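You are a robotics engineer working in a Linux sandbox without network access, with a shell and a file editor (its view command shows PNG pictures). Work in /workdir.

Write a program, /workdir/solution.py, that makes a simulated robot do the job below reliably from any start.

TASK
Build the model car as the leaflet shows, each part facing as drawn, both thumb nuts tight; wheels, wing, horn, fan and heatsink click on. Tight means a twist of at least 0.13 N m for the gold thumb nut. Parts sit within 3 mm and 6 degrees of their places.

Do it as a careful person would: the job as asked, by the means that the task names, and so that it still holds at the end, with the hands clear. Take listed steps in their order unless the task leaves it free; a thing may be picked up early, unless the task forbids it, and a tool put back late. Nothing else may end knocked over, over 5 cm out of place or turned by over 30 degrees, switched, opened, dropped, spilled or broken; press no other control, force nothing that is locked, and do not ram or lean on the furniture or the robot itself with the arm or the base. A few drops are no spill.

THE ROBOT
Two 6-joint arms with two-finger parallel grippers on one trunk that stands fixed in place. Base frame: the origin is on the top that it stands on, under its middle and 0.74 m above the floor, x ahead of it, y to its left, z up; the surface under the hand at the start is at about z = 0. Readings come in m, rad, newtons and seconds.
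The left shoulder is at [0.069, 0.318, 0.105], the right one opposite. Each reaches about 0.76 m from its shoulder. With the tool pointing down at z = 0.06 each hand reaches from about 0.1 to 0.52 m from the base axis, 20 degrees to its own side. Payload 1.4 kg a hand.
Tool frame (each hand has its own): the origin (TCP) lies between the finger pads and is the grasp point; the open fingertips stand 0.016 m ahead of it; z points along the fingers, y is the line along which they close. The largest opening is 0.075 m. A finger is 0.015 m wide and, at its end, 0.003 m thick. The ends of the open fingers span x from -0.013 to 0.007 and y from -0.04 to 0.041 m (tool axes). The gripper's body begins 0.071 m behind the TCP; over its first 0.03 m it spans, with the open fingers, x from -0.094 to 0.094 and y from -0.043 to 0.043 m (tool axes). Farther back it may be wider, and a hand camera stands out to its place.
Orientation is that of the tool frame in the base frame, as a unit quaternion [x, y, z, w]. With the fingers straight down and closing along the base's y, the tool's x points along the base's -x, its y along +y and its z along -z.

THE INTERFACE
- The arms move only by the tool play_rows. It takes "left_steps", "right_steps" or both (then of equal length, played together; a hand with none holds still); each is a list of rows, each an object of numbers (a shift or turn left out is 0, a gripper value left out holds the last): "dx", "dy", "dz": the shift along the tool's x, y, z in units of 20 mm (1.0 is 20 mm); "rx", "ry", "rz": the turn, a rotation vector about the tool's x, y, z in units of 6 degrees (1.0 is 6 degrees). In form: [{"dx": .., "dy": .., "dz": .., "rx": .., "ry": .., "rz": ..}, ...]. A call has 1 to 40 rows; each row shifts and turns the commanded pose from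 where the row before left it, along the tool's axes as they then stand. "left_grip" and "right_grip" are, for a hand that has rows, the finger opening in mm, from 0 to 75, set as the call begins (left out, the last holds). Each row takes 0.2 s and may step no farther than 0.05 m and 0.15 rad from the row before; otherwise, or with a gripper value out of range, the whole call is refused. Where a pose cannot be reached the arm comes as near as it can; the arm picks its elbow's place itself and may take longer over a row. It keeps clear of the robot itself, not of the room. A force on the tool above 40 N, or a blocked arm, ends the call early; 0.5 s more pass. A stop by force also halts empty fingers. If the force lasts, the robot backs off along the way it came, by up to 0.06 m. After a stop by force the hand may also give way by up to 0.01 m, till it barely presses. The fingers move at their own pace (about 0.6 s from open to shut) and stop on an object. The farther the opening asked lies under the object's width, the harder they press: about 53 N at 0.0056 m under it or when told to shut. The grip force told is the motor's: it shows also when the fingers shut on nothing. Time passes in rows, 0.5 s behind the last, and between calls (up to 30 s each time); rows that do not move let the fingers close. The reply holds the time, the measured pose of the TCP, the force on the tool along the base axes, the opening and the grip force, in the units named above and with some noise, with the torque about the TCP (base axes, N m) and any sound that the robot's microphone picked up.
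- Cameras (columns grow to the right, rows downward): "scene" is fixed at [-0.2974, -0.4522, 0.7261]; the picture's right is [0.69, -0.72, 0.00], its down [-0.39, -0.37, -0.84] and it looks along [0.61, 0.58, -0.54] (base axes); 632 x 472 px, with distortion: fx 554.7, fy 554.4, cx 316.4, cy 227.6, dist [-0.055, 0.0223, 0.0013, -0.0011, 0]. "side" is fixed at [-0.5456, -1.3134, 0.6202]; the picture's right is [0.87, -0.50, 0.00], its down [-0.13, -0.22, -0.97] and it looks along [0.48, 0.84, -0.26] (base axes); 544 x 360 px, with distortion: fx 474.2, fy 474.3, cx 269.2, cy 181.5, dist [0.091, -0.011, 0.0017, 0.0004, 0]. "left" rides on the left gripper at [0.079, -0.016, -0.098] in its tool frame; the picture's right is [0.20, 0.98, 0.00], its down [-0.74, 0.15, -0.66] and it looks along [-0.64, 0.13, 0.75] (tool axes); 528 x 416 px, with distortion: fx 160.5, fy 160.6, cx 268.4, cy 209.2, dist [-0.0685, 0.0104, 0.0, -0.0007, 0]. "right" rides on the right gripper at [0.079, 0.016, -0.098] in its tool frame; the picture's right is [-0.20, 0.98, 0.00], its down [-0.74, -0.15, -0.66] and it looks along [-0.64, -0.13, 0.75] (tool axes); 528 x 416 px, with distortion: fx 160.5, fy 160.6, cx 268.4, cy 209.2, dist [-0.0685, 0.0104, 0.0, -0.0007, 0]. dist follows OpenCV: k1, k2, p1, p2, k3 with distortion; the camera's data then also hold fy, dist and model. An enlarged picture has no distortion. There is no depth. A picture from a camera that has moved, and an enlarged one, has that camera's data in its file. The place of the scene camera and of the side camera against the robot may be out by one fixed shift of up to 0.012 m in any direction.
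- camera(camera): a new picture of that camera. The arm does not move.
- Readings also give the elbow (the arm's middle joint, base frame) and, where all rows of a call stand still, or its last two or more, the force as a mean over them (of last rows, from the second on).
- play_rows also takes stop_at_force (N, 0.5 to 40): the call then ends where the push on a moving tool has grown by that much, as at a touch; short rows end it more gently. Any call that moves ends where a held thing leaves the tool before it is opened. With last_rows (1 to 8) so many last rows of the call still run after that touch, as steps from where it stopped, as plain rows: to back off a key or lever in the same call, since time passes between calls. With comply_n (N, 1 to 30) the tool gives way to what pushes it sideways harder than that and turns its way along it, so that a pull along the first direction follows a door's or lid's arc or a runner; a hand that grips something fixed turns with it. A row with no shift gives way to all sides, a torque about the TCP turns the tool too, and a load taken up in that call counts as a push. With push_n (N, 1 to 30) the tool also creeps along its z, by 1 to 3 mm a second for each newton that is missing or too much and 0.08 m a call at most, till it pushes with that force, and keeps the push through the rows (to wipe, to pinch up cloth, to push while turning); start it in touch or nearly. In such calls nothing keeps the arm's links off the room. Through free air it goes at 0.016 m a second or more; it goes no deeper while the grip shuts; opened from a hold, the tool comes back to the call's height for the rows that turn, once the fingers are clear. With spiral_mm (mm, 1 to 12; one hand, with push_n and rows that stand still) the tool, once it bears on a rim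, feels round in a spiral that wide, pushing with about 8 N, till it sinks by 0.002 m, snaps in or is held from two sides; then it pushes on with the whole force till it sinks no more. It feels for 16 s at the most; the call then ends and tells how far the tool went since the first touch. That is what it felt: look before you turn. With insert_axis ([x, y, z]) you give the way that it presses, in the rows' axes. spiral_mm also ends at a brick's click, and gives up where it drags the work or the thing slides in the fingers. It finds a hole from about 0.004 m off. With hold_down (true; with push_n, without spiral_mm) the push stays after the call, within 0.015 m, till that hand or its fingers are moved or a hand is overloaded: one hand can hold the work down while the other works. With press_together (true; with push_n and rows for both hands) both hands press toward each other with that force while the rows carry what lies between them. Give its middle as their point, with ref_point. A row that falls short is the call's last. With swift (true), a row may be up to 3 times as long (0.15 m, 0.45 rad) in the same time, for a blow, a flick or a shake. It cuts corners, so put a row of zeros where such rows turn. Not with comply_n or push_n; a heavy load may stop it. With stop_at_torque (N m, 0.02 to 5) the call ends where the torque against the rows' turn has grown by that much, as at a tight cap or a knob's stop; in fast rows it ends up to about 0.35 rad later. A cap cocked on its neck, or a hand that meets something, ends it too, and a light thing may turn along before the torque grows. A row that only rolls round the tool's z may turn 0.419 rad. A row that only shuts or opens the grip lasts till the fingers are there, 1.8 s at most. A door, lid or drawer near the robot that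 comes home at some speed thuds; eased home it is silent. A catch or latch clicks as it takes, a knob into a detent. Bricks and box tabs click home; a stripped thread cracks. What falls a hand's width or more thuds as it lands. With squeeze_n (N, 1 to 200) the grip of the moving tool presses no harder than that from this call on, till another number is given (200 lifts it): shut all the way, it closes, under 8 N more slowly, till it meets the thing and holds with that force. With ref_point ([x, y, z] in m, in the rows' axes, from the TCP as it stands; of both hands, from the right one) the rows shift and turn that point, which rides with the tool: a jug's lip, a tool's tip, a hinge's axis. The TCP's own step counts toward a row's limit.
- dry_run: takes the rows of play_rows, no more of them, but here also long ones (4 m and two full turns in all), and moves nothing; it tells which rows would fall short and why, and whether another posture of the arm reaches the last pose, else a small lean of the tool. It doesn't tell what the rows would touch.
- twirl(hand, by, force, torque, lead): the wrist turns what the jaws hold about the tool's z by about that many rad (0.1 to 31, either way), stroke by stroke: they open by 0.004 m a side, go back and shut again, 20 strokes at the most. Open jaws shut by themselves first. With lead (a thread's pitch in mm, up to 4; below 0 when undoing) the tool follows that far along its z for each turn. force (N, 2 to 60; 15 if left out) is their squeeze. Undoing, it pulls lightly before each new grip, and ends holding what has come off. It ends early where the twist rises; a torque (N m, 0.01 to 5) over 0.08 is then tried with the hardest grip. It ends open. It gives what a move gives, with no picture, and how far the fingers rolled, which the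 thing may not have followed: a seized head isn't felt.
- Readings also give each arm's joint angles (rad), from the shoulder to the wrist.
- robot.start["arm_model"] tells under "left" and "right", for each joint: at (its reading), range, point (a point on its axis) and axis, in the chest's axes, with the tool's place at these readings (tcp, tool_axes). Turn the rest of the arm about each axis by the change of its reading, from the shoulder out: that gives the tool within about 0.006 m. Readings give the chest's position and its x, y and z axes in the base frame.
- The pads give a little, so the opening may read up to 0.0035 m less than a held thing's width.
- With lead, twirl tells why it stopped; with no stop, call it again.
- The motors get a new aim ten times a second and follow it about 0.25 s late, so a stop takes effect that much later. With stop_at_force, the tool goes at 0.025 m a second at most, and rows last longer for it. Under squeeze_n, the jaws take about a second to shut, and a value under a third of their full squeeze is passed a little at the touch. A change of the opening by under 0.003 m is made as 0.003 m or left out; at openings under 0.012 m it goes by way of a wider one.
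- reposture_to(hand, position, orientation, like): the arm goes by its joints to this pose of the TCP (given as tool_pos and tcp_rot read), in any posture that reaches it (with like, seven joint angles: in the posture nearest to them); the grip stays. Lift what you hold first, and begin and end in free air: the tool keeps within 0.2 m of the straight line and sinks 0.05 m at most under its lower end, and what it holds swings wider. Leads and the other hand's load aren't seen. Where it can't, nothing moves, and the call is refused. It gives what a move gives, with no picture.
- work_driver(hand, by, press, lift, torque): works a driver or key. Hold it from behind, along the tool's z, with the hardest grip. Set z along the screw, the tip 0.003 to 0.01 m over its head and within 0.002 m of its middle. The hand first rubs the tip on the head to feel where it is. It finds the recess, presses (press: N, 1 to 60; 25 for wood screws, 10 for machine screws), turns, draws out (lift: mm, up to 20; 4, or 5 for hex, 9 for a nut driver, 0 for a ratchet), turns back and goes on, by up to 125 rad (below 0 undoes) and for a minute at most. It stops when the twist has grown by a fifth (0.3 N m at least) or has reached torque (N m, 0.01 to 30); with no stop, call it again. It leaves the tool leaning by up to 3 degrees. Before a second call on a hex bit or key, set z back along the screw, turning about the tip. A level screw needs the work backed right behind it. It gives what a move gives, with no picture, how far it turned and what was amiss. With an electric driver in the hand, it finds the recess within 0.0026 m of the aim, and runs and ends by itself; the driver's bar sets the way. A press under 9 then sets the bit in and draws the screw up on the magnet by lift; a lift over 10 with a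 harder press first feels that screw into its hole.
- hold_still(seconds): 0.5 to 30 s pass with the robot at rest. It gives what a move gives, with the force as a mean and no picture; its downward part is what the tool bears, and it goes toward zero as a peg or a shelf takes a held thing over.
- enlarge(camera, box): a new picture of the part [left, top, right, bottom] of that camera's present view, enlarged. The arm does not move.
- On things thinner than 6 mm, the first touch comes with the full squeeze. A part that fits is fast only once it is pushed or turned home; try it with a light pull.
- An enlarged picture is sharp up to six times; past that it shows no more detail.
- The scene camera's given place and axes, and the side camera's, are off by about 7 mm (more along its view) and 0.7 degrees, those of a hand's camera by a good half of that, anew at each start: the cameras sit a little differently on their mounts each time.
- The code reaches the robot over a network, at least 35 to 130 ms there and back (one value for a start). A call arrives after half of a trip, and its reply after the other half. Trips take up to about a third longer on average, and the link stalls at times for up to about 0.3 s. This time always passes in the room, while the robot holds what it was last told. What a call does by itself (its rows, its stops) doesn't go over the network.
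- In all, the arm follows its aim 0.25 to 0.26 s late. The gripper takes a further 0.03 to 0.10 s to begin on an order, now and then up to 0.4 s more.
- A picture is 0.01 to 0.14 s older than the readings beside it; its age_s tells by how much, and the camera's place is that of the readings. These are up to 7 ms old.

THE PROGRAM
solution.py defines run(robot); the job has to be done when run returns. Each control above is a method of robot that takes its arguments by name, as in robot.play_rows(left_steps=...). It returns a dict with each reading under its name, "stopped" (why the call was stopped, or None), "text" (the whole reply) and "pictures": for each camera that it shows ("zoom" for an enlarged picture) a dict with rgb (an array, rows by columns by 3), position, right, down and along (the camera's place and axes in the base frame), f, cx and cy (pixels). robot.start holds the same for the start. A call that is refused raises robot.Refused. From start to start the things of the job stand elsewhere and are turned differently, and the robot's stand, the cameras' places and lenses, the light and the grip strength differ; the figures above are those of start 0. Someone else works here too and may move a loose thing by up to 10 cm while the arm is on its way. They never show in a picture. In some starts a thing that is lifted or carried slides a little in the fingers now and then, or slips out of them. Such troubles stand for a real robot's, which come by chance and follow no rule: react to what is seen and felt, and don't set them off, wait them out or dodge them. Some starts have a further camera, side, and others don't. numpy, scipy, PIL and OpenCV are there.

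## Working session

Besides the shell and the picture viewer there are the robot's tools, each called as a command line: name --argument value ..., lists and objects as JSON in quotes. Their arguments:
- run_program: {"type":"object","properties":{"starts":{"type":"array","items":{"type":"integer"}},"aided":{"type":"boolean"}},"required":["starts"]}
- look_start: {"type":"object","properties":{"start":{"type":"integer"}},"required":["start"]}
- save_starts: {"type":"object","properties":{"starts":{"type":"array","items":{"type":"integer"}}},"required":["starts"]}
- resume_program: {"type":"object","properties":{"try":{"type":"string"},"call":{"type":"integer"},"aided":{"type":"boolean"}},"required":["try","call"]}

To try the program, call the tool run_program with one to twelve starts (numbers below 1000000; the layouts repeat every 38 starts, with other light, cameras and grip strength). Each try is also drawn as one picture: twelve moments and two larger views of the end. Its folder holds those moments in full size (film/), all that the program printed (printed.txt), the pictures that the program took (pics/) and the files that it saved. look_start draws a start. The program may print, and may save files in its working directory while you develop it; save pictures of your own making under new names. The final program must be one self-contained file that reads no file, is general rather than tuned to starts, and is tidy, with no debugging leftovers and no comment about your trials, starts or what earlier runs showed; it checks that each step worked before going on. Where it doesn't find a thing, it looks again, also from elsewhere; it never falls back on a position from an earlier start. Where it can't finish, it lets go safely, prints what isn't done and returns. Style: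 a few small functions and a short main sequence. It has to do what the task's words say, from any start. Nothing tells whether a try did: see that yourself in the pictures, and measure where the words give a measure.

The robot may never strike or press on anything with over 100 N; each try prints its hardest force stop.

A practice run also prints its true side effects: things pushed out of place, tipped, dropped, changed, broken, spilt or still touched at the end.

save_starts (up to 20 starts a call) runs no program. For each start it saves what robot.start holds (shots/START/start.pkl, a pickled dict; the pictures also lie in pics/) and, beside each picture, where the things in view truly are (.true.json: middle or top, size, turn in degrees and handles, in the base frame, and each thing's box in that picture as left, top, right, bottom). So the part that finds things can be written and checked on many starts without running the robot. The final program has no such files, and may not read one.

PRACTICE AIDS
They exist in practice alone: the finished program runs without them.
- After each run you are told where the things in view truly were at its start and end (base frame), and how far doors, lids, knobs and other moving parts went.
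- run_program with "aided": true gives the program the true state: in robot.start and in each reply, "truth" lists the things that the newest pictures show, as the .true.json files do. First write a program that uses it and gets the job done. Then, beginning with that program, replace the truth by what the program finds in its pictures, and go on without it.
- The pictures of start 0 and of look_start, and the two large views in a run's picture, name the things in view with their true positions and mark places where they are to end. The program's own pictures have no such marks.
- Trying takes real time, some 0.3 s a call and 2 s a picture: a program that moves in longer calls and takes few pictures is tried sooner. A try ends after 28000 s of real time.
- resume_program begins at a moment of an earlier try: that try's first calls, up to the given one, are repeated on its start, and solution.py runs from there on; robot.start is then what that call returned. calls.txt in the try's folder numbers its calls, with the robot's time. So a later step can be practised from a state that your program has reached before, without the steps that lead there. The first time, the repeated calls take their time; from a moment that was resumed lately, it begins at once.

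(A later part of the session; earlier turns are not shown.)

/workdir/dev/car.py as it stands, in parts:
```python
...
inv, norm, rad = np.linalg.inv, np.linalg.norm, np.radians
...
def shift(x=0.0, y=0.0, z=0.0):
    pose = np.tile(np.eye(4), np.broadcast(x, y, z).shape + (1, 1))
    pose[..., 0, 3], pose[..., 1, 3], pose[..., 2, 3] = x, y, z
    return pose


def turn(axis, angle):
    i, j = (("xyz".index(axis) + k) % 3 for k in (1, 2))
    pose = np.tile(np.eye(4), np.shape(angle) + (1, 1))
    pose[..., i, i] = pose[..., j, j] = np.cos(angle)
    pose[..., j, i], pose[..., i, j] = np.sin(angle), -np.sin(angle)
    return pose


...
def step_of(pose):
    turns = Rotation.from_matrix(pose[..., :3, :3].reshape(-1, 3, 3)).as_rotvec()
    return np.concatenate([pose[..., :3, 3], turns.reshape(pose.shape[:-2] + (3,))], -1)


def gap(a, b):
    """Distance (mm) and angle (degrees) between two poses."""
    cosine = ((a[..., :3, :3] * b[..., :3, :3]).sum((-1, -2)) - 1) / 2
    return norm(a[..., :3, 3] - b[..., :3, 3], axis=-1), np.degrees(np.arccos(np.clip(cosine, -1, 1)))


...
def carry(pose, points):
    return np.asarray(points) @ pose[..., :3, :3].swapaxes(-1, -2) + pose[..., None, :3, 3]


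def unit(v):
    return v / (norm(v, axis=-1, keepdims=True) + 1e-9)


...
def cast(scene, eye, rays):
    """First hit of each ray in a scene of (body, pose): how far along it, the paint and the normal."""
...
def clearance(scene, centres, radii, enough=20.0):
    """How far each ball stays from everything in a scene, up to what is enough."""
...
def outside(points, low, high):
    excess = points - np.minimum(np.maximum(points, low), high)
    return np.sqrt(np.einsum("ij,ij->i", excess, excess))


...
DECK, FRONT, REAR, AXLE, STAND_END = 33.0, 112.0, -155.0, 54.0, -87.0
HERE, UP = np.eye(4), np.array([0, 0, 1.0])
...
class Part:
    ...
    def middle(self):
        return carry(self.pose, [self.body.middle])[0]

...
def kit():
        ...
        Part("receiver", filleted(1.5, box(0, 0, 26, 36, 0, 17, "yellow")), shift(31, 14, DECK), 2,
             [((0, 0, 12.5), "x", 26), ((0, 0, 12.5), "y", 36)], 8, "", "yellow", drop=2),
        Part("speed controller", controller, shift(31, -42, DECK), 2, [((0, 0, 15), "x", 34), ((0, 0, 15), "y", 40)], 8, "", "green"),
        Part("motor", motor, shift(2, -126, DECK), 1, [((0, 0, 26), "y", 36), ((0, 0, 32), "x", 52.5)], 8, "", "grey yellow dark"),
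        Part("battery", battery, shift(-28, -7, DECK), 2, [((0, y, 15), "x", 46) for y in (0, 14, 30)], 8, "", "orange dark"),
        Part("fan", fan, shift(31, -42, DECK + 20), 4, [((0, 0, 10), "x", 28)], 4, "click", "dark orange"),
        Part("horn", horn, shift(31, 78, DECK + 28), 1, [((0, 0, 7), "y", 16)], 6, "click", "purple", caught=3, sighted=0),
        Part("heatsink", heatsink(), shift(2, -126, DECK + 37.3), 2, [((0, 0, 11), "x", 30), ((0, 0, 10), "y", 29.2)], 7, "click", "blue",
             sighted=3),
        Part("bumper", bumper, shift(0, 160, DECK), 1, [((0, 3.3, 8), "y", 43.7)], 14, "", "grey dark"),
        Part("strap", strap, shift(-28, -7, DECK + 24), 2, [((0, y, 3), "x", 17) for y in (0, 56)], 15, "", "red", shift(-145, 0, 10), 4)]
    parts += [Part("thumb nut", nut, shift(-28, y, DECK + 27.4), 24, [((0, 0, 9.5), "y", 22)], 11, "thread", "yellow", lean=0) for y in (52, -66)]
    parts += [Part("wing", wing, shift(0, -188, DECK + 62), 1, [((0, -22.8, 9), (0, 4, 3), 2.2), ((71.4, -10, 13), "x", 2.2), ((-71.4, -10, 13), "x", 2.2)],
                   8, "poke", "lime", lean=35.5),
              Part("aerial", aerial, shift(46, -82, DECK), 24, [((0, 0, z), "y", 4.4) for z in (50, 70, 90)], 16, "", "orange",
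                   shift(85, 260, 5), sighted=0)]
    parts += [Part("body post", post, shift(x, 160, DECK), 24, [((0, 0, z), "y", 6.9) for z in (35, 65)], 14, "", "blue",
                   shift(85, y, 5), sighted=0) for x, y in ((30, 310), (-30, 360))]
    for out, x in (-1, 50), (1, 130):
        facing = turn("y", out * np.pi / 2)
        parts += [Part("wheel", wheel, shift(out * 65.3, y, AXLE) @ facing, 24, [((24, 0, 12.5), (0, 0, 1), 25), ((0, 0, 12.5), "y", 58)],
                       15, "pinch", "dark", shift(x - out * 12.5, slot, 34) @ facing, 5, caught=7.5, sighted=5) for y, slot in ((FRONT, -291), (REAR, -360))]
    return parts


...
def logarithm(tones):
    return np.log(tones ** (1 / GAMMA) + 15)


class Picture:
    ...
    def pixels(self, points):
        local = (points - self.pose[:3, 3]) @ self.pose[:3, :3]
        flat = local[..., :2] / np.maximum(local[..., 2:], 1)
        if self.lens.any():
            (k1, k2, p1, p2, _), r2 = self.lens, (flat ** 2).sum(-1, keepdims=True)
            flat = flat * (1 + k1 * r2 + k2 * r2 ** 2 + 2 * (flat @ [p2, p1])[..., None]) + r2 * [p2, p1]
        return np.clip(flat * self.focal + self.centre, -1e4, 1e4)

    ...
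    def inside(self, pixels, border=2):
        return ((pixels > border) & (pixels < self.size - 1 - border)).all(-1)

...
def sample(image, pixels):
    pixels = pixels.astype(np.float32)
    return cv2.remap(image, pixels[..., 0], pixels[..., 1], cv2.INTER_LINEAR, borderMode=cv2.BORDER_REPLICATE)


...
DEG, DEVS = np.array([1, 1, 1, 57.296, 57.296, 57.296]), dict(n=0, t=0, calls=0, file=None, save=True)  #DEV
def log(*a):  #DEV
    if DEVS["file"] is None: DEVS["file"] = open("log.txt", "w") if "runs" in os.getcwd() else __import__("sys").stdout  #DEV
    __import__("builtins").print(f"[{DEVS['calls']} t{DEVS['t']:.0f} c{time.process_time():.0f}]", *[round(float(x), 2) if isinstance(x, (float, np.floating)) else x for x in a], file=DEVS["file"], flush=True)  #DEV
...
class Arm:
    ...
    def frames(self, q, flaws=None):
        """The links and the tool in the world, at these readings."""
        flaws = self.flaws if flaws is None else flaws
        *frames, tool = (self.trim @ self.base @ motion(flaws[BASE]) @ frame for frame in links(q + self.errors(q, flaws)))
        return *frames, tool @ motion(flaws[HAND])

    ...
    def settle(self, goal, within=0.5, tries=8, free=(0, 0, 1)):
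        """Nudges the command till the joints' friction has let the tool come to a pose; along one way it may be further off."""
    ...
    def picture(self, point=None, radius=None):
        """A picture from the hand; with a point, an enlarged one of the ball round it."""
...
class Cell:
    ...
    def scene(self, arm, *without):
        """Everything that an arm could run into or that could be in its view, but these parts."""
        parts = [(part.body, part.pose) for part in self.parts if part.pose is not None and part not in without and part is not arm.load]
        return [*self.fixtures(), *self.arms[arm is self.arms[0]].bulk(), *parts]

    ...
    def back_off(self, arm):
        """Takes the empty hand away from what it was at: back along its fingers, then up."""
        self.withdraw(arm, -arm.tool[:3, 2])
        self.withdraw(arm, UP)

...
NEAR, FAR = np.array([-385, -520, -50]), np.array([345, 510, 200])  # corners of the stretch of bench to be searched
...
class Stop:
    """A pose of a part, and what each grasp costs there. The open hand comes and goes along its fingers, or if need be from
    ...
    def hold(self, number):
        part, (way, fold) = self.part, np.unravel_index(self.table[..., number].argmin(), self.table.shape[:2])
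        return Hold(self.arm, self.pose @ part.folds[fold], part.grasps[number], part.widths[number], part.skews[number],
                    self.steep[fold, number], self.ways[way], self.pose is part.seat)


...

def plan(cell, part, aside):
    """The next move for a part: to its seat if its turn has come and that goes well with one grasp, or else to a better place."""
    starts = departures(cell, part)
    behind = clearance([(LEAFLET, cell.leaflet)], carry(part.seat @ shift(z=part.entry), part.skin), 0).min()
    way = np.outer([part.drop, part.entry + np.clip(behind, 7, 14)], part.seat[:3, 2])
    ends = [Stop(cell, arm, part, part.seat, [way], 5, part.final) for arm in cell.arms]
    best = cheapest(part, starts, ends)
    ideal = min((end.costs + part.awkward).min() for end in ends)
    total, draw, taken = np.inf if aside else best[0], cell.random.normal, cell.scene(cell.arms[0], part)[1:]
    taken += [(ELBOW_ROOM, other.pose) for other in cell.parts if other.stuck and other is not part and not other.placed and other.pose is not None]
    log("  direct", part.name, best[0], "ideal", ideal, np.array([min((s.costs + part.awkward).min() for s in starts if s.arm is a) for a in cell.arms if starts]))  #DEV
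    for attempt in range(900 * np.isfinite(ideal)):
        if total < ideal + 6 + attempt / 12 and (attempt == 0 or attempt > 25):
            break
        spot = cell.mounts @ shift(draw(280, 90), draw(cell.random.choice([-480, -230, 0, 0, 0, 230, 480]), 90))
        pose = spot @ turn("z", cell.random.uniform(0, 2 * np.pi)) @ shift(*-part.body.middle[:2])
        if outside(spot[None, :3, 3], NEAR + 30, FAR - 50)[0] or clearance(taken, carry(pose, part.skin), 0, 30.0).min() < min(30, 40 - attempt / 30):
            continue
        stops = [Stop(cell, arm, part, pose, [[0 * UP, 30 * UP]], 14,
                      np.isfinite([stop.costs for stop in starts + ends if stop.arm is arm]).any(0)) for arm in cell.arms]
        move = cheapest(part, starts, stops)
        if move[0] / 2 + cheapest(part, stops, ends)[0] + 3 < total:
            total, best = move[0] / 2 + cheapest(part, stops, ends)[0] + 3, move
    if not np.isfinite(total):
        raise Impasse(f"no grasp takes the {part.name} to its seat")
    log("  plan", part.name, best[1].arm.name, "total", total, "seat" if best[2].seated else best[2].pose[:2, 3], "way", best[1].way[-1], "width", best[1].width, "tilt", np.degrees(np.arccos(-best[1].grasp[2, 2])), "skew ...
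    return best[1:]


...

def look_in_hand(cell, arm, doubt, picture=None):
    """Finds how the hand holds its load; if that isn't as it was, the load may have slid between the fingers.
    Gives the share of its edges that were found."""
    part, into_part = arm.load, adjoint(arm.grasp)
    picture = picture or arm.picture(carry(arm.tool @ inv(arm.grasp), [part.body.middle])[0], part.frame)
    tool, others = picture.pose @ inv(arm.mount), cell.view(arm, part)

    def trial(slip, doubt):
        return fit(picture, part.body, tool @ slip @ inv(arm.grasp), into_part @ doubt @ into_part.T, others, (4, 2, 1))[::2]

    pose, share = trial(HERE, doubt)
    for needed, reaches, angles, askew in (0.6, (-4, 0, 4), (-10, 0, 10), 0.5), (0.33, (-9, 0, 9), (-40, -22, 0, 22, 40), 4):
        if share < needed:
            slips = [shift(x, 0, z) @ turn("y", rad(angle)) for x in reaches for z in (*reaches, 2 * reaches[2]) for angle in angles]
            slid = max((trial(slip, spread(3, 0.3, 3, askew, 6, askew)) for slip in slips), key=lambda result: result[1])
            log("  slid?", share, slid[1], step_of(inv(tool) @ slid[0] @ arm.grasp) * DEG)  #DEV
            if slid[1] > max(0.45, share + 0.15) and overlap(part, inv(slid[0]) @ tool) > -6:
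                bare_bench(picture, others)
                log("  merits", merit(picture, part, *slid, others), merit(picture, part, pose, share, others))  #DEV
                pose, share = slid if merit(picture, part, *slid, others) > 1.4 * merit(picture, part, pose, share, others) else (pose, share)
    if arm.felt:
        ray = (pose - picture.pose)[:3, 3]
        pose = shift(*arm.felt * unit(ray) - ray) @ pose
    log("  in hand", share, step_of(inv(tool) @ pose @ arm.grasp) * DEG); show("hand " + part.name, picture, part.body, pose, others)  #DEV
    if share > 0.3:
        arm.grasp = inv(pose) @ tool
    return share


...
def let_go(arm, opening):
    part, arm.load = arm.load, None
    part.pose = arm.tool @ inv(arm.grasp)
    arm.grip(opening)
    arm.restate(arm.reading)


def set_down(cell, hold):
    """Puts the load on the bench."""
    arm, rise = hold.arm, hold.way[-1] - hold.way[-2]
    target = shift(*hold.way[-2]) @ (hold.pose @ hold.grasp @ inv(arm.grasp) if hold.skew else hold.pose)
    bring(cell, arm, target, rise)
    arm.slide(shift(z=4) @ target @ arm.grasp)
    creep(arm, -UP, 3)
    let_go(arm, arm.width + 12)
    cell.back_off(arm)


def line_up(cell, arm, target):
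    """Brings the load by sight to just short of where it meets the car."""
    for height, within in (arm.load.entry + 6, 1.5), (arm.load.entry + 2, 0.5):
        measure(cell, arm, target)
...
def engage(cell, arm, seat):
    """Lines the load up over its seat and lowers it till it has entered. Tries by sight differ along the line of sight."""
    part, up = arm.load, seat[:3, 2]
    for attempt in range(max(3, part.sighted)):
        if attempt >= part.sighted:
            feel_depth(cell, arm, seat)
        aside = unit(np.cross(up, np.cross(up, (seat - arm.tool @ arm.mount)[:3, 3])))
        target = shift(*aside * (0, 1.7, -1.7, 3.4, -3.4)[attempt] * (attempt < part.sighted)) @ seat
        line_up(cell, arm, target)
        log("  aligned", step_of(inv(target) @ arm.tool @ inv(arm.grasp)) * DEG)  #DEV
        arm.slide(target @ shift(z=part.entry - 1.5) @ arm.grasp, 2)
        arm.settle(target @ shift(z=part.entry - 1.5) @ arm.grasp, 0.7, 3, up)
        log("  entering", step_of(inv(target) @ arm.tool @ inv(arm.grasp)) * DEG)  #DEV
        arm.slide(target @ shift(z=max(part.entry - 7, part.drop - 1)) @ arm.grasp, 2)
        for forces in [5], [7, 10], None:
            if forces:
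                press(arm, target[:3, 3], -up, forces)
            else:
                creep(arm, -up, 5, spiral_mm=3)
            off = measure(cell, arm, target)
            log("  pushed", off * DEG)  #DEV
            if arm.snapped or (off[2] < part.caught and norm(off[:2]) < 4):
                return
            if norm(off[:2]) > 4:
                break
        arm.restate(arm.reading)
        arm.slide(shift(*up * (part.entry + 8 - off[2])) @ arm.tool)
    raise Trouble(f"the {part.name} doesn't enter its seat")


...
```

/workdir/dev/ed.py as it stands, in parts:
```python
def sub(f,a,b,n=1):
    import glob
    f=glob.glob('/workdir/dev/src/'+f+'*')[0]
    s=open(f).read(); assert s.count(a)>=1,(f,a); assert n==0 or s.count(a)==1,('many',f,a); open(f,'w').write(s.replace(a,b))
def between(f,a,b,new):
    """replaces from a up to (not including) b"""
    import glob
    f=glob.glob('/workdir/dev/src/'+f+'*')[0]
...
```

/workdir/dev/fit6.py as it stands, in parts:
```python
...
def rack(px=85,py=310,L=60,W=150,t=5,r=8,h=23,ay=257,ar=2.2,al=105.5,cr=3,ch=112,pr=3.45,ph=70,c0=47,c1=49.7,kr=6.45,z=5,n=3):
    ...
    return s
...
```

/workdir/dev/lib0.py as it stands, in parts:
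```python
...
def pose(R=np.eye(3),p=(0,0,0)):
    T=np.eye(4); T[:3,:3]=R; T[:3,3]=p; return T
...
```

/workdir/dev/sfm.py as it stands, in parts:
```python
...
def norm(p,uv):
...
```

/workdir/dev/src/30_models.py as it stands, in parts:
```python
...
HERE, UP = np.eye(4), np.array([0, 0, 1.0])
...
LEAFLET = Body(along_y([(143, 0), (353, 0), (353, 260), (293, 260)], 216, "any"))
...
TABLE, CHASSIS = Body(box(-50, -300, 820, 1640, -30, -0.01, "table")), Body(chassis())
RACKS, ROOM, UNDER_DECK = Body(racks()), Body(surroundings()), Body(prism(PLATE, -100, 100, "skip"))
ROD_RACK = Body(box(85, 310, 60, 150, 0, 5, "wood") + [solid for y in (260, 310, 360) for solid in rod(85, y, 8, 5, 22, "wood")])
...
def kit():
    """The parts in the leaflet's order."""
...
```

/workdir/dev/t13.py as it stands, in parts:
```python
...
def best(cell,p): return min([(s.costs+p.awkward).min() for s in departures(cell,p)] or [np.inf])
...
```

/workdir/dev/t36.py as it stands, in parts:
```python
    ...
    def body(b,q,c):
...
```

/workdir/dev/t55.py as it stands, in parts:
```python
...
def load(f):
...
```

```bash
cd /workdir; for f in runs/05[0-4]*/log.txt; do awk -v r=$(basename $(dirname $f)) '/FITTED horn/{on=1} /FITTED heatsink/{on=0} on&&/plan heatsink/{arm=$6} on&&/aligned|pushed|INSPECT heats/{sub(/^[^]]*\] */,""); gsub(/  */," "); gsub(/\[ /,"["); n=split($0,a,"["); split(a[n],b," "); s=s" "substr($1,1,2)"("b[1]","b[2]","b[3]")"} END{print r,arm,substr(s,1,200)}' $f; done | head -50; grep -h "INSPECT motor" runs/054*/log.txt | cut -c1-120
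```

```text
050_start240 left  al(0.28,0.07,8.32) pu(0.43,-0.03,2.53)
050_start241  
050_start242  
050_start243 right  al(0.01,0.24,9.25) pu(0.04,-0.29,2.84)
050_start244 right  al(-0.43,-0.07,9.07) pu(-0.33,-0.97,4.75) pu(-0.18,-1.27,4.41) IN(0.42,-1.11,2.41) IN(0.42,-1.11,2.41) IN(1.44,0.3,0.77) IN(1.44,0.3,0.77) IN(0.6,-1.15,3.36) IN(0.6,-1.15,3.36) IN(0.88,-0.03,3.15) IN
050_start245 left  al(-0.78,0.54,7.64) pu(-0.35,0.2,2.34)
050_start246 right  al(0.21,-0.26,9.15) pu(0.35,0.28,1.37) IN(0.07,1.4,1.2)
050_start247 right  al(0.11,0.29,8.47) pu(-0.34,-0.03,3.04)
050_start248 left  al(-0.4,-0.04,9.35) pu(-0.17,0.02,2.55)
050_start249 right  al(0.21,-0.03,8.42) pu(0.42,-0.32,3.4) IN(0.8,1.75,1.12) IN(0.8,1.75,1.12) IN(1.23,-0.39,2.67) IN(1.23,-0.39,2.67) IN(0.81,-0.44,3.66) IN(0.81,-0.44,3.66) IN(0.21,-0.32,3.6) IN(0.21,-0.32,3.6) IN(-1.
050_start250 left  al(-0.38,-0.13,8.12) pu(-0.15,0.1,2.46)
050_start251 right  al(-0.37,-0.39,8.66) pu(-0.54,-0.11,2.72)
052_start241  
053_start241  
054_start252 right  al(-0.37,-0.35,8.55) pu(-0.25,-0.21,2.92)
054_start253 left  al(-0.16,-0.08,8.38) pu(-0.4,-0.11,2.56)
054_start254 left  al(0.3,0.34,9.15) pu(-0.2,-0.42,2.46)
054_start255 left  al(-0.2,0.2,8.07) pu(-0.42,-0.24,2.63)
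054_start256 left  al(0.36,-0.19,9.7) pu(-0.78,0.59,2.49)
054_start257  
054_start258 right  al(0.34,0.1,8.71) pu(0.06,0.1,2.38)
054_start259 right  al(-0.45,0.1,8.74) pu(0.2,-0.6,2.62)
054_start260 left  al(-0.27,-0.27,8.66) pu(-0.02,-0.58,1.57)
054_start261 right  al(0.03,0.05,9.19) pu(-0.2,0.17,2.82)
054_start262 left  al(-0.11,-0.17,7.97) pu(-0.47,0.55,2.24)
054_start263 left  al(-0.13,0.84,8.85) pu(2.52,-2.78,4.2) IN(2.55,-0.55,3.23) IN(2.83,-0.86,3.38) al(-0.11,0.29,9.85) pu(2.22,-2.27,4.11) IN(2.36,-0.59,3.31) al(-0.2,0.49,9.03) pu(1.74,-2.33,3.98) IN(2.15,-0.24,3.2) IN
[393 t515 c152]   INSPECT motor [0.4  0.41 0.41 0.4 ] 0.54 [-0.06 -0.36  0.01  0.63  0.12  0.89]
[380 t479 c102]   INSPECT motor [0.19 0.18 0.18 0.19] 0.6 [ 0.28  1.18  0.32 -0.74  0.23 -0.08]
[505 t761 c210]   INSPECT motor [0.34 0.34 0.34 0.34] 0.44 [-0.11 -0.48  0.45 -0.77  0.85 -0.27]
[527 t777 c174]   INSPECT motor [0.12 0.12 0.11 0.1 ] 0.54 [-0.1  -1.87  0.91 -5.59  0.88 -2.78]
[530 t781 c175]   INSPECT motor [0.45 0.44 0.42 0.43] 0.53 [ 0.26  1.32 -0.37  2.49 -0.05 -1.05]
[399 t538 c157]   INSPECT motor [0.35 0.33 0.34 0.35] 0.59 [-0.8   0.16  0.28  0.23  0.27  0.22]
[1063 t1561 c480]   INSPECT motor [0.41 0.41 0.4  0.4 ] 0.51 [ 0.26 -1.44  0.53 -2.93  0.7   0.07]
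[444 t626 c148]   INSPECT motor [0.36 0.36 0.34 0.35] 0.51 [ 0.32 -0.31 -0.    1.04 -0.    0.34]
[512 t775 c200]   INSPECT motor [0.4 0.4 0.4 0.4] 0.62 [ 0.   -0.14  0.93  0.04 -0.4  -0.28]
[370 t570 c129]   INSPECT motor [0.16 0.15 0.15 0.17] 0.37 [-0.85  0.31  2.34 -0.78  1.38  1.04]
[373 t574 c130]   INSPECT motor [0.54 0.55 0.54 0.56] 0.58 [ 0.69 -0.46  2.98 -0.69 -0.82 -3.69]
[386 t590 c132]   INSPECT motor [0.15 0.15 0.15 0.16] 0.49 [ 0.08  0.3   3.44 -0.1   0.07 -4.52]
[389 t593 c133]   INSPECT motor [0.48 0.49 0.48 0.46] 0.52 [-0.06  0.13  2.49  0.53  0.06 -3.81]
[402 t607 c134]   INSPECT motor [0.16 0.18 0.15 0.16] 0.46 [ 0.24  0.5   3.31  0.08 -0.08 -3.93]
[405 t611 c135]   INSPECT motor [0.44 0.45 0.44 0.46] 0.45 [ 0.61 -1.21  2.77 -2.08 -0.73 -3.6 ]
[453 t676 c156]   INSPECT motor [0.27 0.27 0.27 0.26] 0.41 [ 1.   -0.34  0.86  0.23 -0.49 -0.58]
[533 t796 c290]   INSPECT motor [0.37 0.38 0.41 0.4 ] 0.67 [-0.02 -0.53  0.26 -1.43  0.24  0.39]
[537 t806 c215]   INSPECT motor [0.44 0.44 0.46 0.44] 0.6 [-0.89  0.34  0.04 -0.01  0.32 -0.26]
[496 t708 c180]   INSPECT motor [0.16 0.17 0.16 0.16] 0.45 [ 0.05 -0.14  2.42  0.05 -0.85 -0.6 ]
[500 t714 c182]   INSPECT motor [0.49 0.48 0.5  0.48] 0.49 [ 0.02 -0.88  2.45  1.43 -0.45 -1.92]
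[513 t730 c183]   INSPECT motor [0.41 0.41 0.41 0.42] 0.53 [-0.39 -0.94  1.83  0.88  0.65 -0.7 ]
```

```bash
cd /workdir; ls runs/054_start263 | grep -v "^v[0-9]\|^ck" ; grep -n "plan heatsink" runs/054_start263/log.txt | cut -c1-150 | head -4; a=$(grep "plan heatsink" runs/054_start263/log.txt | head -1 | sed 's/^\[\([0-9]*\) .*/\1/'); X="suspect\|\] view \|CMP" N=44 W=150 dev/at 054_start263 $a $((a+48))
```

```text
calls.txt
film
film.png
log.txt
pics
printed.txt
solution.py
trace.pkl
365:[692 t916 c205]   plan heatsink left total 4.11 seat way [ 0.  0. 38.] width 29.2 tilt 24.0 skew 0.0 cost 4.11
391:[747 t975 c213]   plan heatsink left total 3.98 seat way [ 0.  0. 38.] width 29.2 tilt 24.0 skew 0.0 cost 3.98
416:[799 t1024 c218]   plan heatsink left total 3.94 seat way [ 0.  0. 38.] width 29.2 tilt 24.0 skew 0.0 cost 3.94
458:[881 t1116 c230]   plan heatsink left total 3.99 seat way [ 0.  0. 38.] width 29.2 tilt 24.0 skew 0.0 cost 3.99
[692] direct heatsink 4.11 ideal 2.89 [1.95 1.68]
[692] plan heatsink left total 4.11 seat way [0. 0. 38.] width 29.2 tilt 24.0 skew 0.0 cost 4.11
[697] look heatsink [0.62 0.62 0.54] [-0.04 -0.92 1.01 -0.19 0.03 0.22] at [-102.33 -262.94 1.01 -0.19 0.02 5.4 ]
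[698] ease [-1.9 0.8 -4.16]
[703] look heatsink [0.62 0.62 0.55] [0.24 0.61 -0.87 0.19 0.1 0.1 ] at [-102.15 -262.31 0.14 -0.01 0.13 5.5 ]
[709] gripped 28.3 of 29.2 opening 53.2 [-0.46 -0.45 -0.44]
[711] in hand 0.65 [0.68 -0.05 -0.64 0.4 -1.74 -0.25]
[714] sight left 0.67 tcp off [-0.05 -0.87 0.11 0.02 -0.06 0.06]
[714] in hand 0.74 [-0.2 0.08 -0.07 0.2 -0. -0.27]
[717] sight left 0.65 tcp off [0.29 0.55 -0.01 -0.06 0.01 0.02]
[717] in hand 0.71 [-0.05 -0.04 0.03 0.09 0.28 0.12]
[726] aligned [-0.13 0.84 8.85 0. 0.06 0.02]
[730] entering [0.2 0.57 5.35 -0.04 0.03 -0.01]
[732] bore 5 moved [-0.48 0.02 -0.68] 0.17 F [0.4, -0.6, 4.4]
[734] sight left 0.64 tcp off [0.65 -0.43 0.14 -0.01 0.03 0.01]
[734] in hand 0.72 [-0.19 -0.05 -0.2 0.07 0.14 0.16]
[734] pushed [2.52 -2.78 4.2 -0.71 -0.48 -0.23]
[735] bore 7 moved [-0.57 0.71 -1.54] 0.27 F [4.5, -4.4, 7.1]
[736] bore 13 moved [-1.97 2.22 -3.39] 0.9 F [0.8, -3.3, 11.8]
[737] bore 17 moved [-1.97 2.68 -4.47] 0.97 F [-0.8, -1.4, 13.6]
[738] bore 21 moved [-2.92 3.54 -7.92] 1.79 F [-1.2, -5.0, 19.8]
```

```bash
cd /workdir/dev; export OMP_NUM_THREADS=1; cat > t69.py <<'E'
from devrun import *
import glob
d=glob.glob(f'/workdir/runs/{sys.argv[1]}')[0]; a,b=map(int,sys.argv[2:4])
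ck=sorted(f for f in glob.glob(d+'/ck*.pkl') if int(f.split('/ck')[1][:4])<=a)[-1]; cell=pickle.load(open(ck,'rb'))
f=open(d+'/trace.pkl','rb'); t0=None
while True:
    try: e=pickle.load(f)
    except EOFError: break
    if a<=e['call']<=b:
        arm=[x for x in cell.arms if x.name==e['arm']][0]; t=arm.frames(e['q'])[3]; c=arm.frames(e['cmd'][-1])[3]
        if t0 is None: t0=t; print(t[:3,3],t[:3,2],np.degrees(e['q']),arm.load.name if arm.load else '', (t@inv(arm.grasp))[:3,0])
        print(e['call'],(t-t0)[:3,3],'cmd',(c-t0)[:3,3],e['force'],e['options'])
E
python3 t69.py 054_start263 726 742; ls ../runs/054_start263/film; python3 mont.py /tmp/a.png 3 1.2 $(ls ../runs/054_start263/v*heatsink.jpg | sed -n '5,10p')
```

```text
[  -1.67 -125.49  101.19] [ 0.38  0.01 -0.92] [-45.4   28.    73.54  59.07 -14.8  -38.41] heatsink [ 1. -0.  0.]
726 [0. 0. 0.] cmd [ 0.39 -1.74  1.24] [-3.5, 5.1, -1.8] {}
727 [ 2.19 -1.15 -3.03] cmd [ 0.98 -0.09 -5.5 ] [2.9, -2.0, 3.1] {}
728 [ 1.3  -0.45 -3.46] cmd [-0.24  0.49 -5.05] [-1.1, 2.1, 0.3] {}
729 [ 1.2  -0.45 -3.36] cmd [-0.55  0.33 -4.44] [-1.0, 0.5, 0.5] {}
730 [ 0.44 -0.13 -3.5 ] cmd [-0.73  0.18 -4.09] [2.4, -2.7, 1.3] {}
731 [ 3.29 -2.11 -5.23] cmd [  0.88  -0.17 -10.7 ] [0.9, -2.5, 3.7] {}
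732 [ 2.89 -2.01 -5.9 ] cmd [ -4.16   3.15 -21.77] [0.4, -0.6, 4.4] {}
735 [ 3.37 -1.02 -6.07] cmd [ -8.28  16.74 -28.06] [4.5, -4.4, 7.1] {}
736 [ 1.79  0.29 -7.93] cmd [-19.53  34.72 -46.81] [0.8, -3.3, 11.8] {}
737 [ 1.21  0.12 -9.02] cmd [-28.82  47.2  -58.12] [-0.8, -1.4, 13.6] {}
738 [ -0.04   0.67 -12.47] cmd [-33.39  54.32 -68.2 ] [-1.2, -5.0, 19.8] {}
739 [ 2.42 -0.68 -7.98] cmd [-15.42  24.77 -41.05] [0.3, -1.8, 10.6] {}
740 [ 3.5  -1.21 -5.96] cmd [ -4.17   9.97 -21.62] [-1.4, 1.8, 2.1] {}
741 [  2.63   1.23 -12.54] cmd [ -4.17   9.97 -21.62] [0.4, -0.2, 0.8] {'left_grip': 35.3}
00_0s.png
01_47s.png
02_134s.png
03_235s.png
04_390s.png
05_740s.png
06_913s.png
07_1256s.png
08_1546s.png
09_1905s.png
10_2599s.png
11_2798s.png/workdir/dev/t69.py:4: DeprecationWarning: Pickle, copy, and deepcopy support will be removed from itertools in Python 3.14.
  ck=sorted(f for f in glob.glob(d+'/ck*.pkl') if int(f.split('/ck')[1][:4])<=a)[-1]; cell=pickle.load(open(ck,'rb'))
```

View /tmp/a.png

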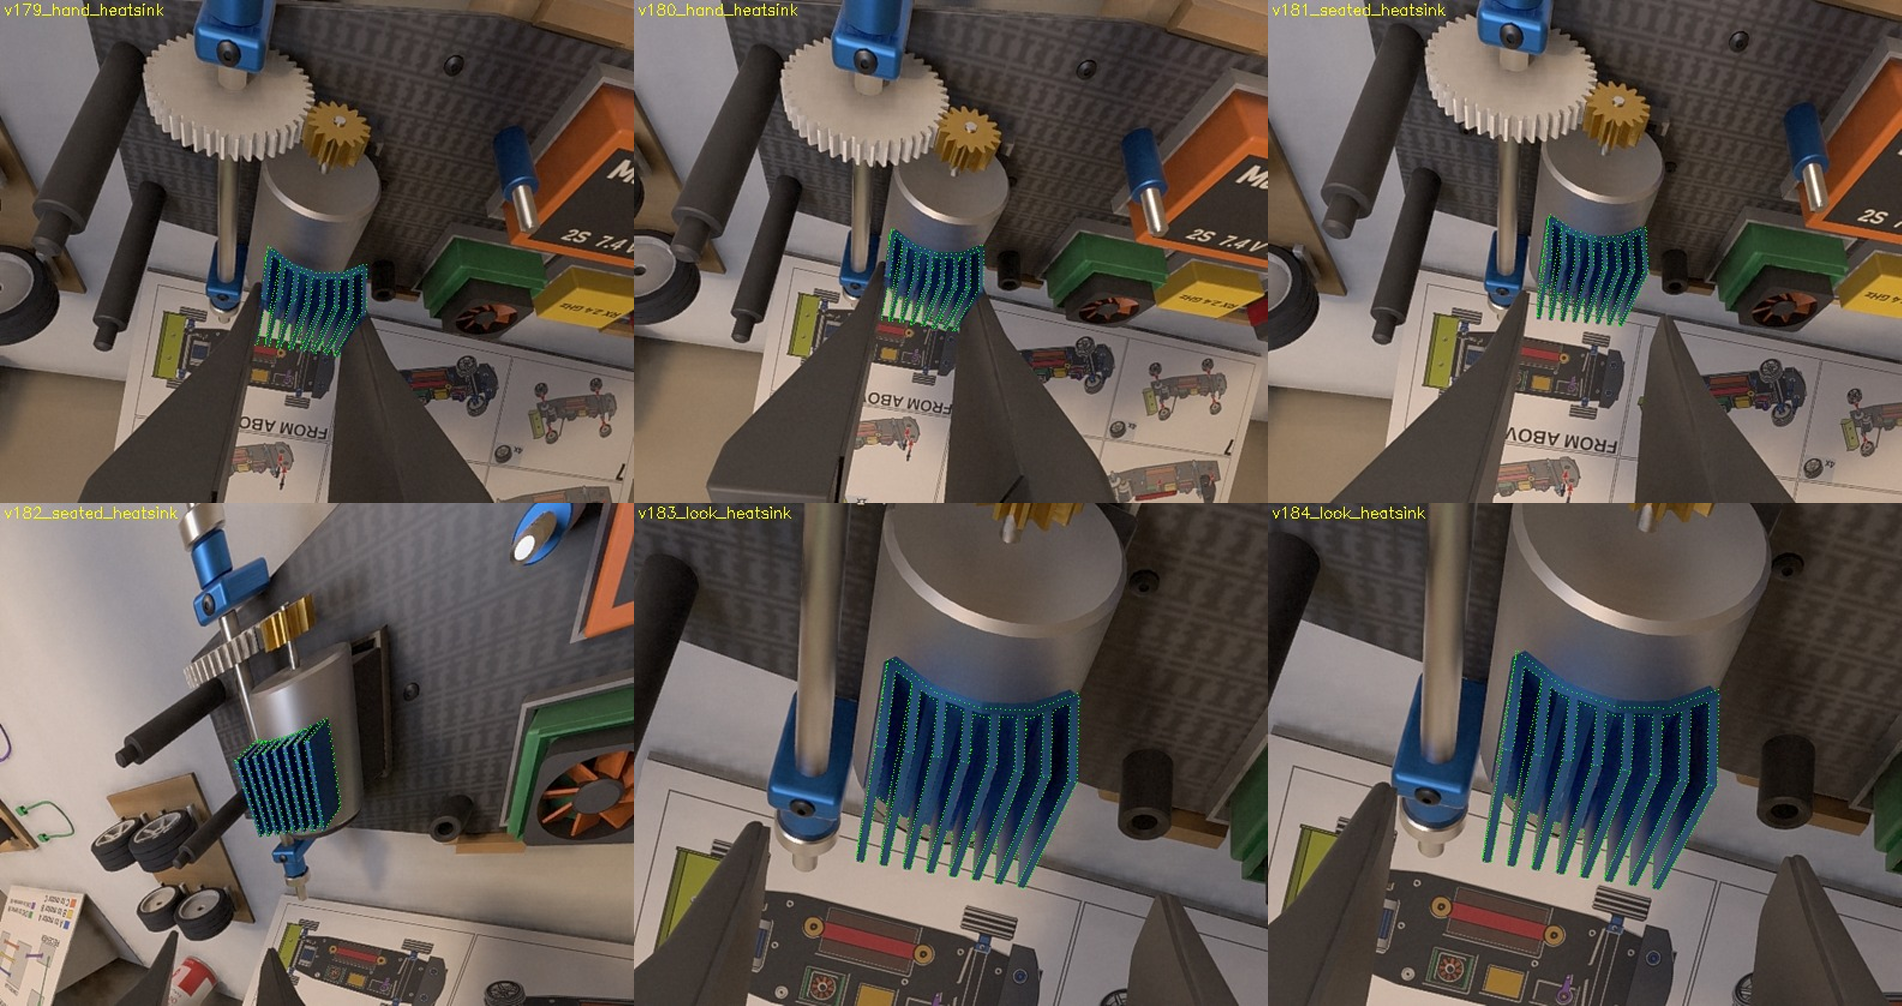

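```bash
cd /workdir/dev; export OMP_NUM_THREADS=1; sed -n 56,76p src/30_models.py; cat > t70.py <<'E'
from t55 import *
def rod_end(picture, pose):
    heights = np.arange(30, -12, -0.5)
    tones = logarithm(sample(picture.tones(), picture.pixels(carry(pose, np.outer(heights, UP)))[None])[0])
    change = tones - np.median(tones[:30], 0)
    unlike = norm(change - 0.6 * change.mean(1, keepdims=True), axis=1) > 0.25
    return heights[np.argmax(np.cumsum(0.5 - unlike))]
parts={p.name:p for p in kit()}; G=dict(TABLE=TABLE,CHASSIS=CHASSIS,RACKS=RACKS,ROD_RACK=ROD_RACK,ROOM=ROOM,LEAFLET=LEAFLET)
ims=[]
for d in sorted(glob.glob('/workdir/runs/05[04]*')):
  out=[]
  for f in sorted(glob.glob(d+'/v*hand_aerial.pkl')+glob.glob(d+'/v*hand_body_post.pkl')):
    p=load(f); D=pickle.load(open(f,'rb')); pose=D['at']
    ot=[(b if isinstance(b,Body) else G.get(b) or parts[b].body,q) for b,q in D['extra']]
    pts=carry(pose,np.outer([-9,0,10,25],UP)); eye=p.pose[:3,3]
    if cast(ot,eye,pts-eye)[0].min()<1 or not p.inside(p.pixels(pts)).all(): continue
    e=rod_end(p,pose); out.append(('a' if 'aerial' in f else 'p')+'%.1f'%e)
    if not -2.6<e<1.6:
        u=p.pixels(pose[:3,3]); im=np.ascontiguousarray((255*(p.rgb[...,::-1]/255)**.7).astype(np.uint8))
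        for h,c in (0,(0,255,0)),(e,(255,0,255)): cv2.circle(im,tuple(p.pixels(carry(pose,[(0,0,h)])[0]).round().astype(int)),1,c)
        im=cv2.resize(cv2.getRectSubPix(im,(70,70),tuple(map(float,u))),None,fx=3,fy=3); cv2.putText(im,d[-3:]+' '+f.split('/')[-1][:4]+' '+out[-1],(2,12),0,.4,(0,255,255)); ims.append(im)
  print(d[-3:],*out)
ims=ims[:40]; ims+=[0*ims[0]]*(-len(ims)%8)
cv2.imwrite('/tmp/a.png',np.concatenate([np.concatenate(ims[i:i+8],1) for i in range(0,len(ims),8)]))
E
python3 t70.py 2>&1 | tail -28
```

```text
REMEDIES = {"": "poke poke redo", "click": "redo redo poke", "poke": "poke poke redo", "pinch": "pinch pinch pinch redo", "thread": "screw"}


class Part:
    """A part of the kit. Its own frame lies in its underside; it goes home along that frame's -z.

    seat: its pose on the car. folds: in how many turns about z it looks the same. grips: (point, closing axis, width).
    entry: how far from its seat it first meets the car. fastening: how it is made fast. tints: the colours that give it away.
    slot: its pose in a rack. drop: how far from its seat it may be let go. lean: how far the hand may tilt there.
    caught: how near its seat it has surely entered. sighted: how often it is tried by sight alone, before its depth is felt."""

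    def __init__(self, name, solids, seat, folds, grips, entry, fastening, tints, slot=None, drop=0, lean=180, caught=None, sighted=1):
        self.name, self.body, self.seat, self.entry, self.fastening = name, Body(solids), seat, entry, fastening
        self.caught, self.thin, self.sighted = caught or entry - min(4, entry / 3), self.body.high[0] < 7, sighted
        self.tints, self.slot, self.drop, self.folds = tints.split(), slot, drop, turn("z", np.arange(folds) * 2 * np.pi / folds)
        self.pose, self.lost_at, self.skin, self.frame = slot, None, self.body.skin(9), 12 + 1.1 * min(self.body.radius, 55)
        self.remedies = itertools.cycle(REMEDIES[fastening].split())
        self.stuck = self.placed = self.fast = self.fitted = False
        self.body.name = name  #DEV
        self.grips, self.lean = grips, lean
        self.find_grasps([0], 12)
240 a-3.0 a2.0 p-3.0 p-2.5 p-2.0 p-2.0
241 a-1.0 a-1.0 a-0.5 p-2.5 p-3.0 p-2.0 p-2.0
242
243 a-0.5 a-0.5 p-4.0 p-4.5 p-4.0 p-3.5
244
245 a-2.5 a-0.5 p-3.0 p-3.0 p-2.0 p-2.5
246 a-0.5 a-0.5 p-4.0 p-4.0 p-4.0 p-4.0
247 a0.0 a0.0 p-3.0 p-3.0 p-4.0 p-4.5
248
249 a0.0 a2.0 p-2.5 p-2.5 p-3.5 p-3.5
250 a-1.0 a-1.0 p-2.0 p-2.0 p-2.0 p-2.0
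251 a-0.5 a0.0 a0.5 p-3.0 p-3.0 p-3.0 p-3.0
252 a-0.5 a0.0 p-4.0 p-4.5 p-4.0 p-3.5
253 a-0.5 a-1.0 p-2.5 p-3.0 p-2.5 p-3.5
254 a-3.0 a-0.5 p-2.5 p-2.5 p-2.5 p-3.0 p-2.5
255 a-3.0 a-1.5 p-3.0 p-3.0 p-3.0 p-3.0
256 a-1.0 a-0.5 p-2.5 p-3.0 p-2.5 p-3.0
257 a-1.0 a-1.5 p-3.0 p-3.0 p-3.0 p-3.5
258 a0.0 a0.0 p-3.0 p-3.0 p-4.0 p-3.5
259 a6.5 a7.5 a6.5 a5.5 a0.0 a0.0 p-2.5 p-3.0 p-4.0 p-4.0
260 a-2.5 a-0.5 p-2.0 p-1.5 p-2.0 p-2.0
261 a-0.5 a-0.5 p-3.0 p-3.0 p-2.5 p-2.5
262 a-0.5 a-1.0 p-3.0 p-3.0 p-3.0 p-3.5
263 a-1.0 a-1.0 p-4.0 p-4.5 p-4.0 p-4.5
```

View /tmp/a.png

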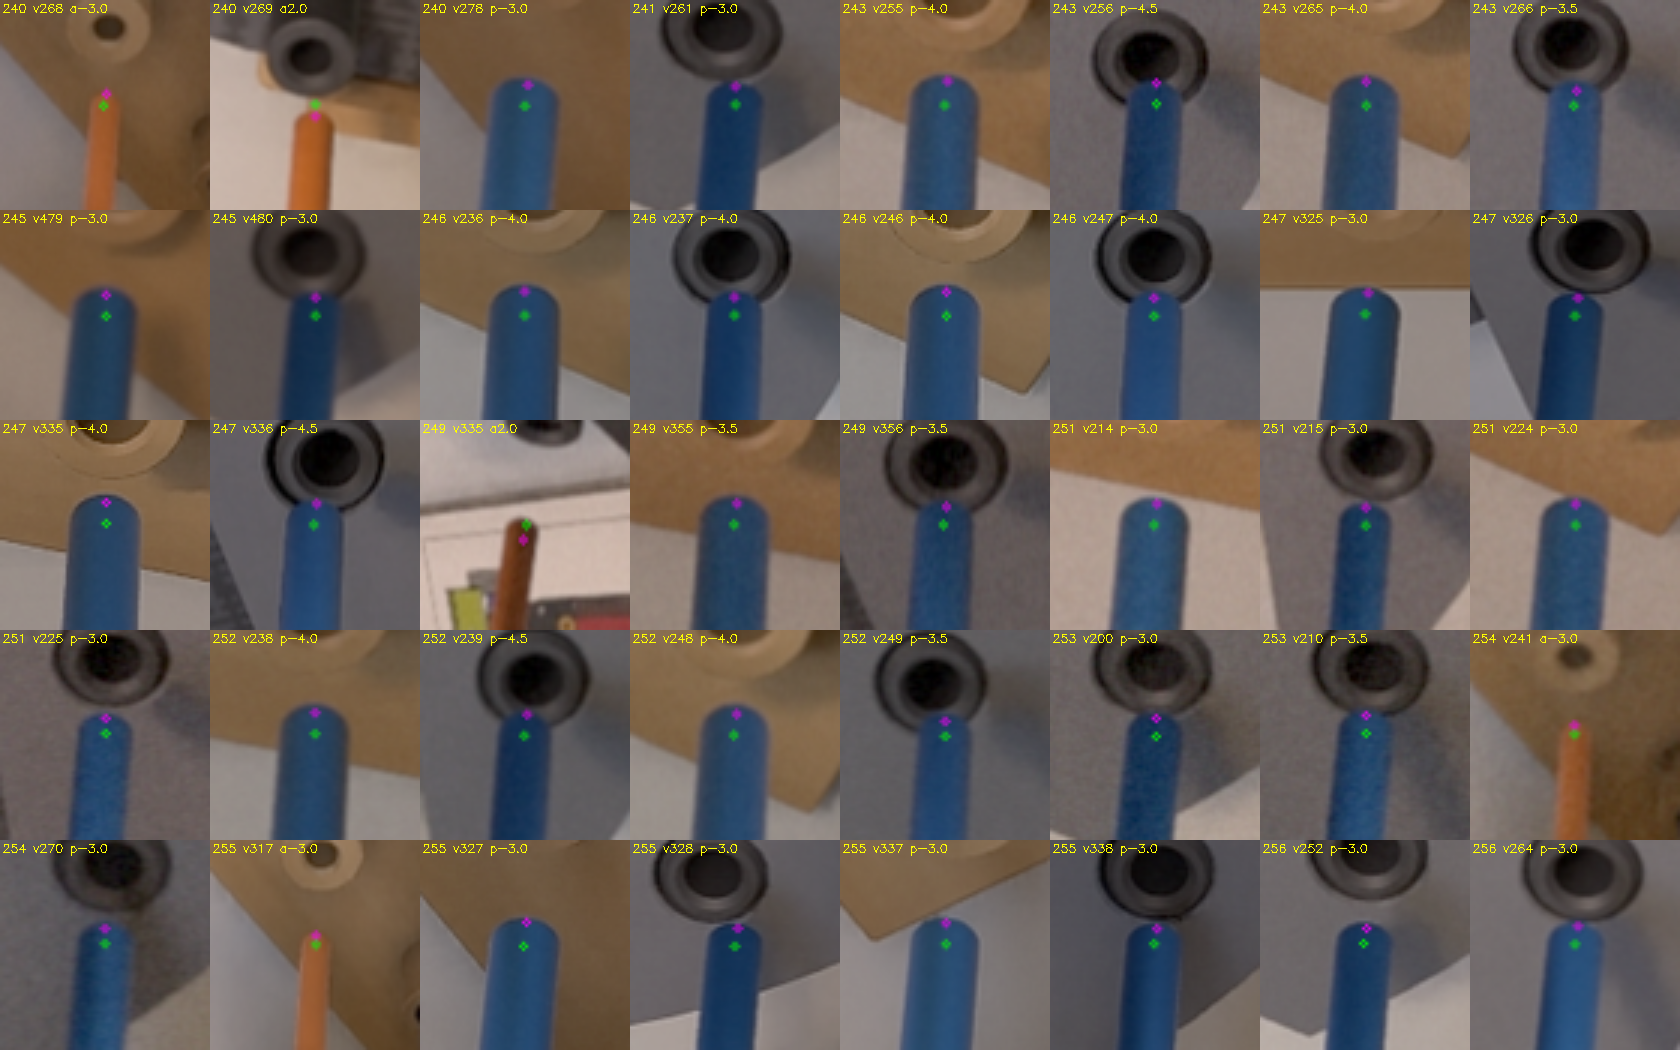

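```bash
cd /workdir/dev; export OMP_NUM_THREADS=1; python3 - <<'E'
from ed import *
sub('30','''    caught: how near its seat it has surely entered. sighted: how often it is tried by sight alone, before its depth is felt."""

    def __init__(self, name, solids, seat, folds, grips, entry, fastening, tints, slot=None, drop=0, lean=180, caught=None, sighted=1):
''','''    caught: how near its seat it has surely entered. sighted: how often it is tried by sight alone, before its depth is felt.
    play: how far aside it may be left, as its seat then centres it. spare: a second place in its rack."""

    def __init__(self, name, solids, seat, folds, grips, entry, fastening, tints, slot=None, drop=0, lean=180, caught=None, sighted=1,
                 play=4, spare=None):
''')
sub('30','''        self.grips, self.lean = grips, lean
''','''        self.grips, self.lean, self.play, self.spare = grips, lean, play, spare
''')
sub('30','''             sighted=3),''','''             drop=3, sighted=3, play=1.2),''')
sub('30','''shift(85, 260, 5), sighted=0)]''','''shift(85, 260, 5), sighted=0, play=0)]''')
sub('30','''shift(85, y, 5), sighted=0) for x, y''','''shift(85, y, 5), sighted=0, play=0) for x, y''')
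sub('30','''5, caught=7.5, sighted=5) for y, slot in ((FRONT, -291), (REAR, -360))]''','''5, caught=7.5, sighted=5,
                       spare=shift(37.5, slot, 34) @ facing if out > 0 else None) for y, slot in ((FRONT, -291), (REAR, -360))]''')
sub('80','''def plan(cell, part, aside):''','''def resting_place(cell, part, taken, room):
    """A pose on the bench, drawn by chance; None unless it has that much room round it."""
    draw = cell.random.normal
    spot = cell.mounts @ shift(draw(280, 90), draw(cell.random.choice([-480, -230, 0, 0, 0, 230, 480]), 90))
    pose = spot @ turn("z", cell.random.uniform(0, 2 * np.pi)) @ shift(*-part.body.middle[:2])
    free = not outside(spot[None, :3, 3], NEAR + 30, FAR - 50)[0] and clearance(taken, carry(pose, part.skin), 0, 30.0).min() >= room
    return pose if free else None


def plan(cell, part, aside):''')
sub('80','''    total, draw, taken = np.inf if aside else best[0], cell.random.normal, cell.scene(cell.arms[0], part)[1:]''','''    total, taken = np.inf if aside else best[0], cell.scene(cell.arms[0], part)[1:]''')
between('80','''        spot = cell.mounts @ shift(draw(280, 90), draw(cell.random.choice([-480, -230, 0, 0, 0, 230, 480]), 90))
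        pose''','''        stops = [Stop(''','''        pose = part.spare if attempt == 0 else resting_place(cell, part, taken, min(30, 40 - attempt / 30))
        if pose is None:
            continue
''')
sub('90','''    let_go(arm, arm.width + 12)
    cell.back_off(arm)


def line_up''','''    let_go(arm, arm.width + 12)
    if part.spare is not None and gap(target, part.spare)[0] < 5:
        part.slot, part.spare = part.spare, None
    cell.back_off(arm)


def line_up''')
sub('90','''    arm, rise = hold.arm, hold.way[-1] - hold.way[-2]''','''    arm, part, rise = hold.arm, hold.arm.load, hold.way[-1] - hold.way[-2]''')
sub('90','''def look_in_hand(cell''','''def rod_end(picture, part, pose, others):
    """How much higher than a pose has it a rod is seen to end; zero if that is little, or if its end may be hidden."""
    heights, eye = np.arange(30, -12, -0.5), picture.pose[:3, 3]
    points = carry(pose, np.outer(heights, UP))
    if cast(others, eye, points[:-6] - eye)[0].min() < 1 or not picture.inside(picture.pixels(points)).all():
        return 0
    tones = logarithm(sample(picture.tones(), picture.pixels(points)[None])[0])
    change, rise = tones - np.median(tones[:30], 0), unit(eye - pose[:3, 3]) @ pose[:3, 2]
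    unlike = norm(change - 0.6 * change.mean(1, keepdims=True), axis=1) > 0.25
    end = heights[np.argmax(np.cumsum(0.5 - unlike))] + part.body.solids[0].ends[..., 0].max() * np.tan(np.arcsin(rise)) - 0.7
    return end if 2 < abs(end) < 14 else 0


def look_in_hand(cell''')
sub('90','''    if arm.felt:
        ray =''','''    if part.thin and share > 0.3 and (end := rod_end(picture, part, pose, others)):
        log("  ROD END", end)  #DEV
        arm.felt += gap(pose @ shift(z=end), picture.pose)[0] - gap(pose, picture.pose)[0]
        arm.grasp = inv(pose @ shift(z=end)) @ tool
        pose, share = trial(HERE, doubt)
    if arm.felt:
        ray =''')
sub('90','''            if arm.snapped or (off[2] < part.caught and norm(off[:2]) < 4):
                return
            if norm(off[:2]) > 4:
                break
''','''            if arm.snapped:
                return
            if norm(off[:2]) > 4:
                break
            if off[2] < part.caught:
                if norm(off[:2]) > part.play:
                    arm.settle(target @ shift(z=off[2]) @ arm.grasp, 0.5, 4, up)
                    log("  centred", step_of(inv(target) @ arm.tool @ inv(arm.grasp)) * DEG)  #DEV
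                return
''')
E
sed -i 's/^from scipy.spatial import ConvexHull.*$//' src/10_geometry.py; sed -n 1,30p src/10_geometry.py; python3 build.py; python3 lint.py | head; python3 - <<'E'
import sys; sys.path.insert(0,'.')
from car import *
for p in kit():
    if p.thin: print(p.name,p.body.solids[0].ends[...,0].max())
E
timeout 400 python3 t39.py 29
```

```text
import itertools
import re
from collections import namedtuple
from contextlib import suppress

import cv2
import numpy as np
from scipy.optimize import least_squares

from scipy.spatial.transform import Rotation

cv2.setNumThreads(1)
inv, norm, rad = np.linalg.inv, np.linalg.norm, np.radians


class Trouble(Exception):
    """A step did not work out."""


class Impasse(Trouble):
    """A step did not work out, and is not likely to at another try."""


# ---------------------------------------------------------------- geometry

def shift(x=0.0, y=0.0, z=0.0):
    pose = np.tile(np.eye(4), np.broadcast(x, y, z).shape + (1, 1))
    pose[..., 0, 3], pose[..., 1, 3], pose[..., 2, 3] = x, y, z
    return pose

unused x in rim
unused y in rim
unused length in rim
unused width in rim
unused paint in rim
unused rings in rim
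unused radius in filleted
unused pose in moved
unused end in genexpr
unused arch in heatsink
aerial 2.2213412243775803
body post 3.4531759033506018
body post 3.4531759033506018
29 72 horn>T spee:rake[  8. 169.][-116.   31.]ax0.0,0.4 bump:drag[126. 457.][-135.  -36.] bump>Tk15 serv>T batt>w50 thum>T whee>T !!wheel !!wheel FAIL_wheel
```

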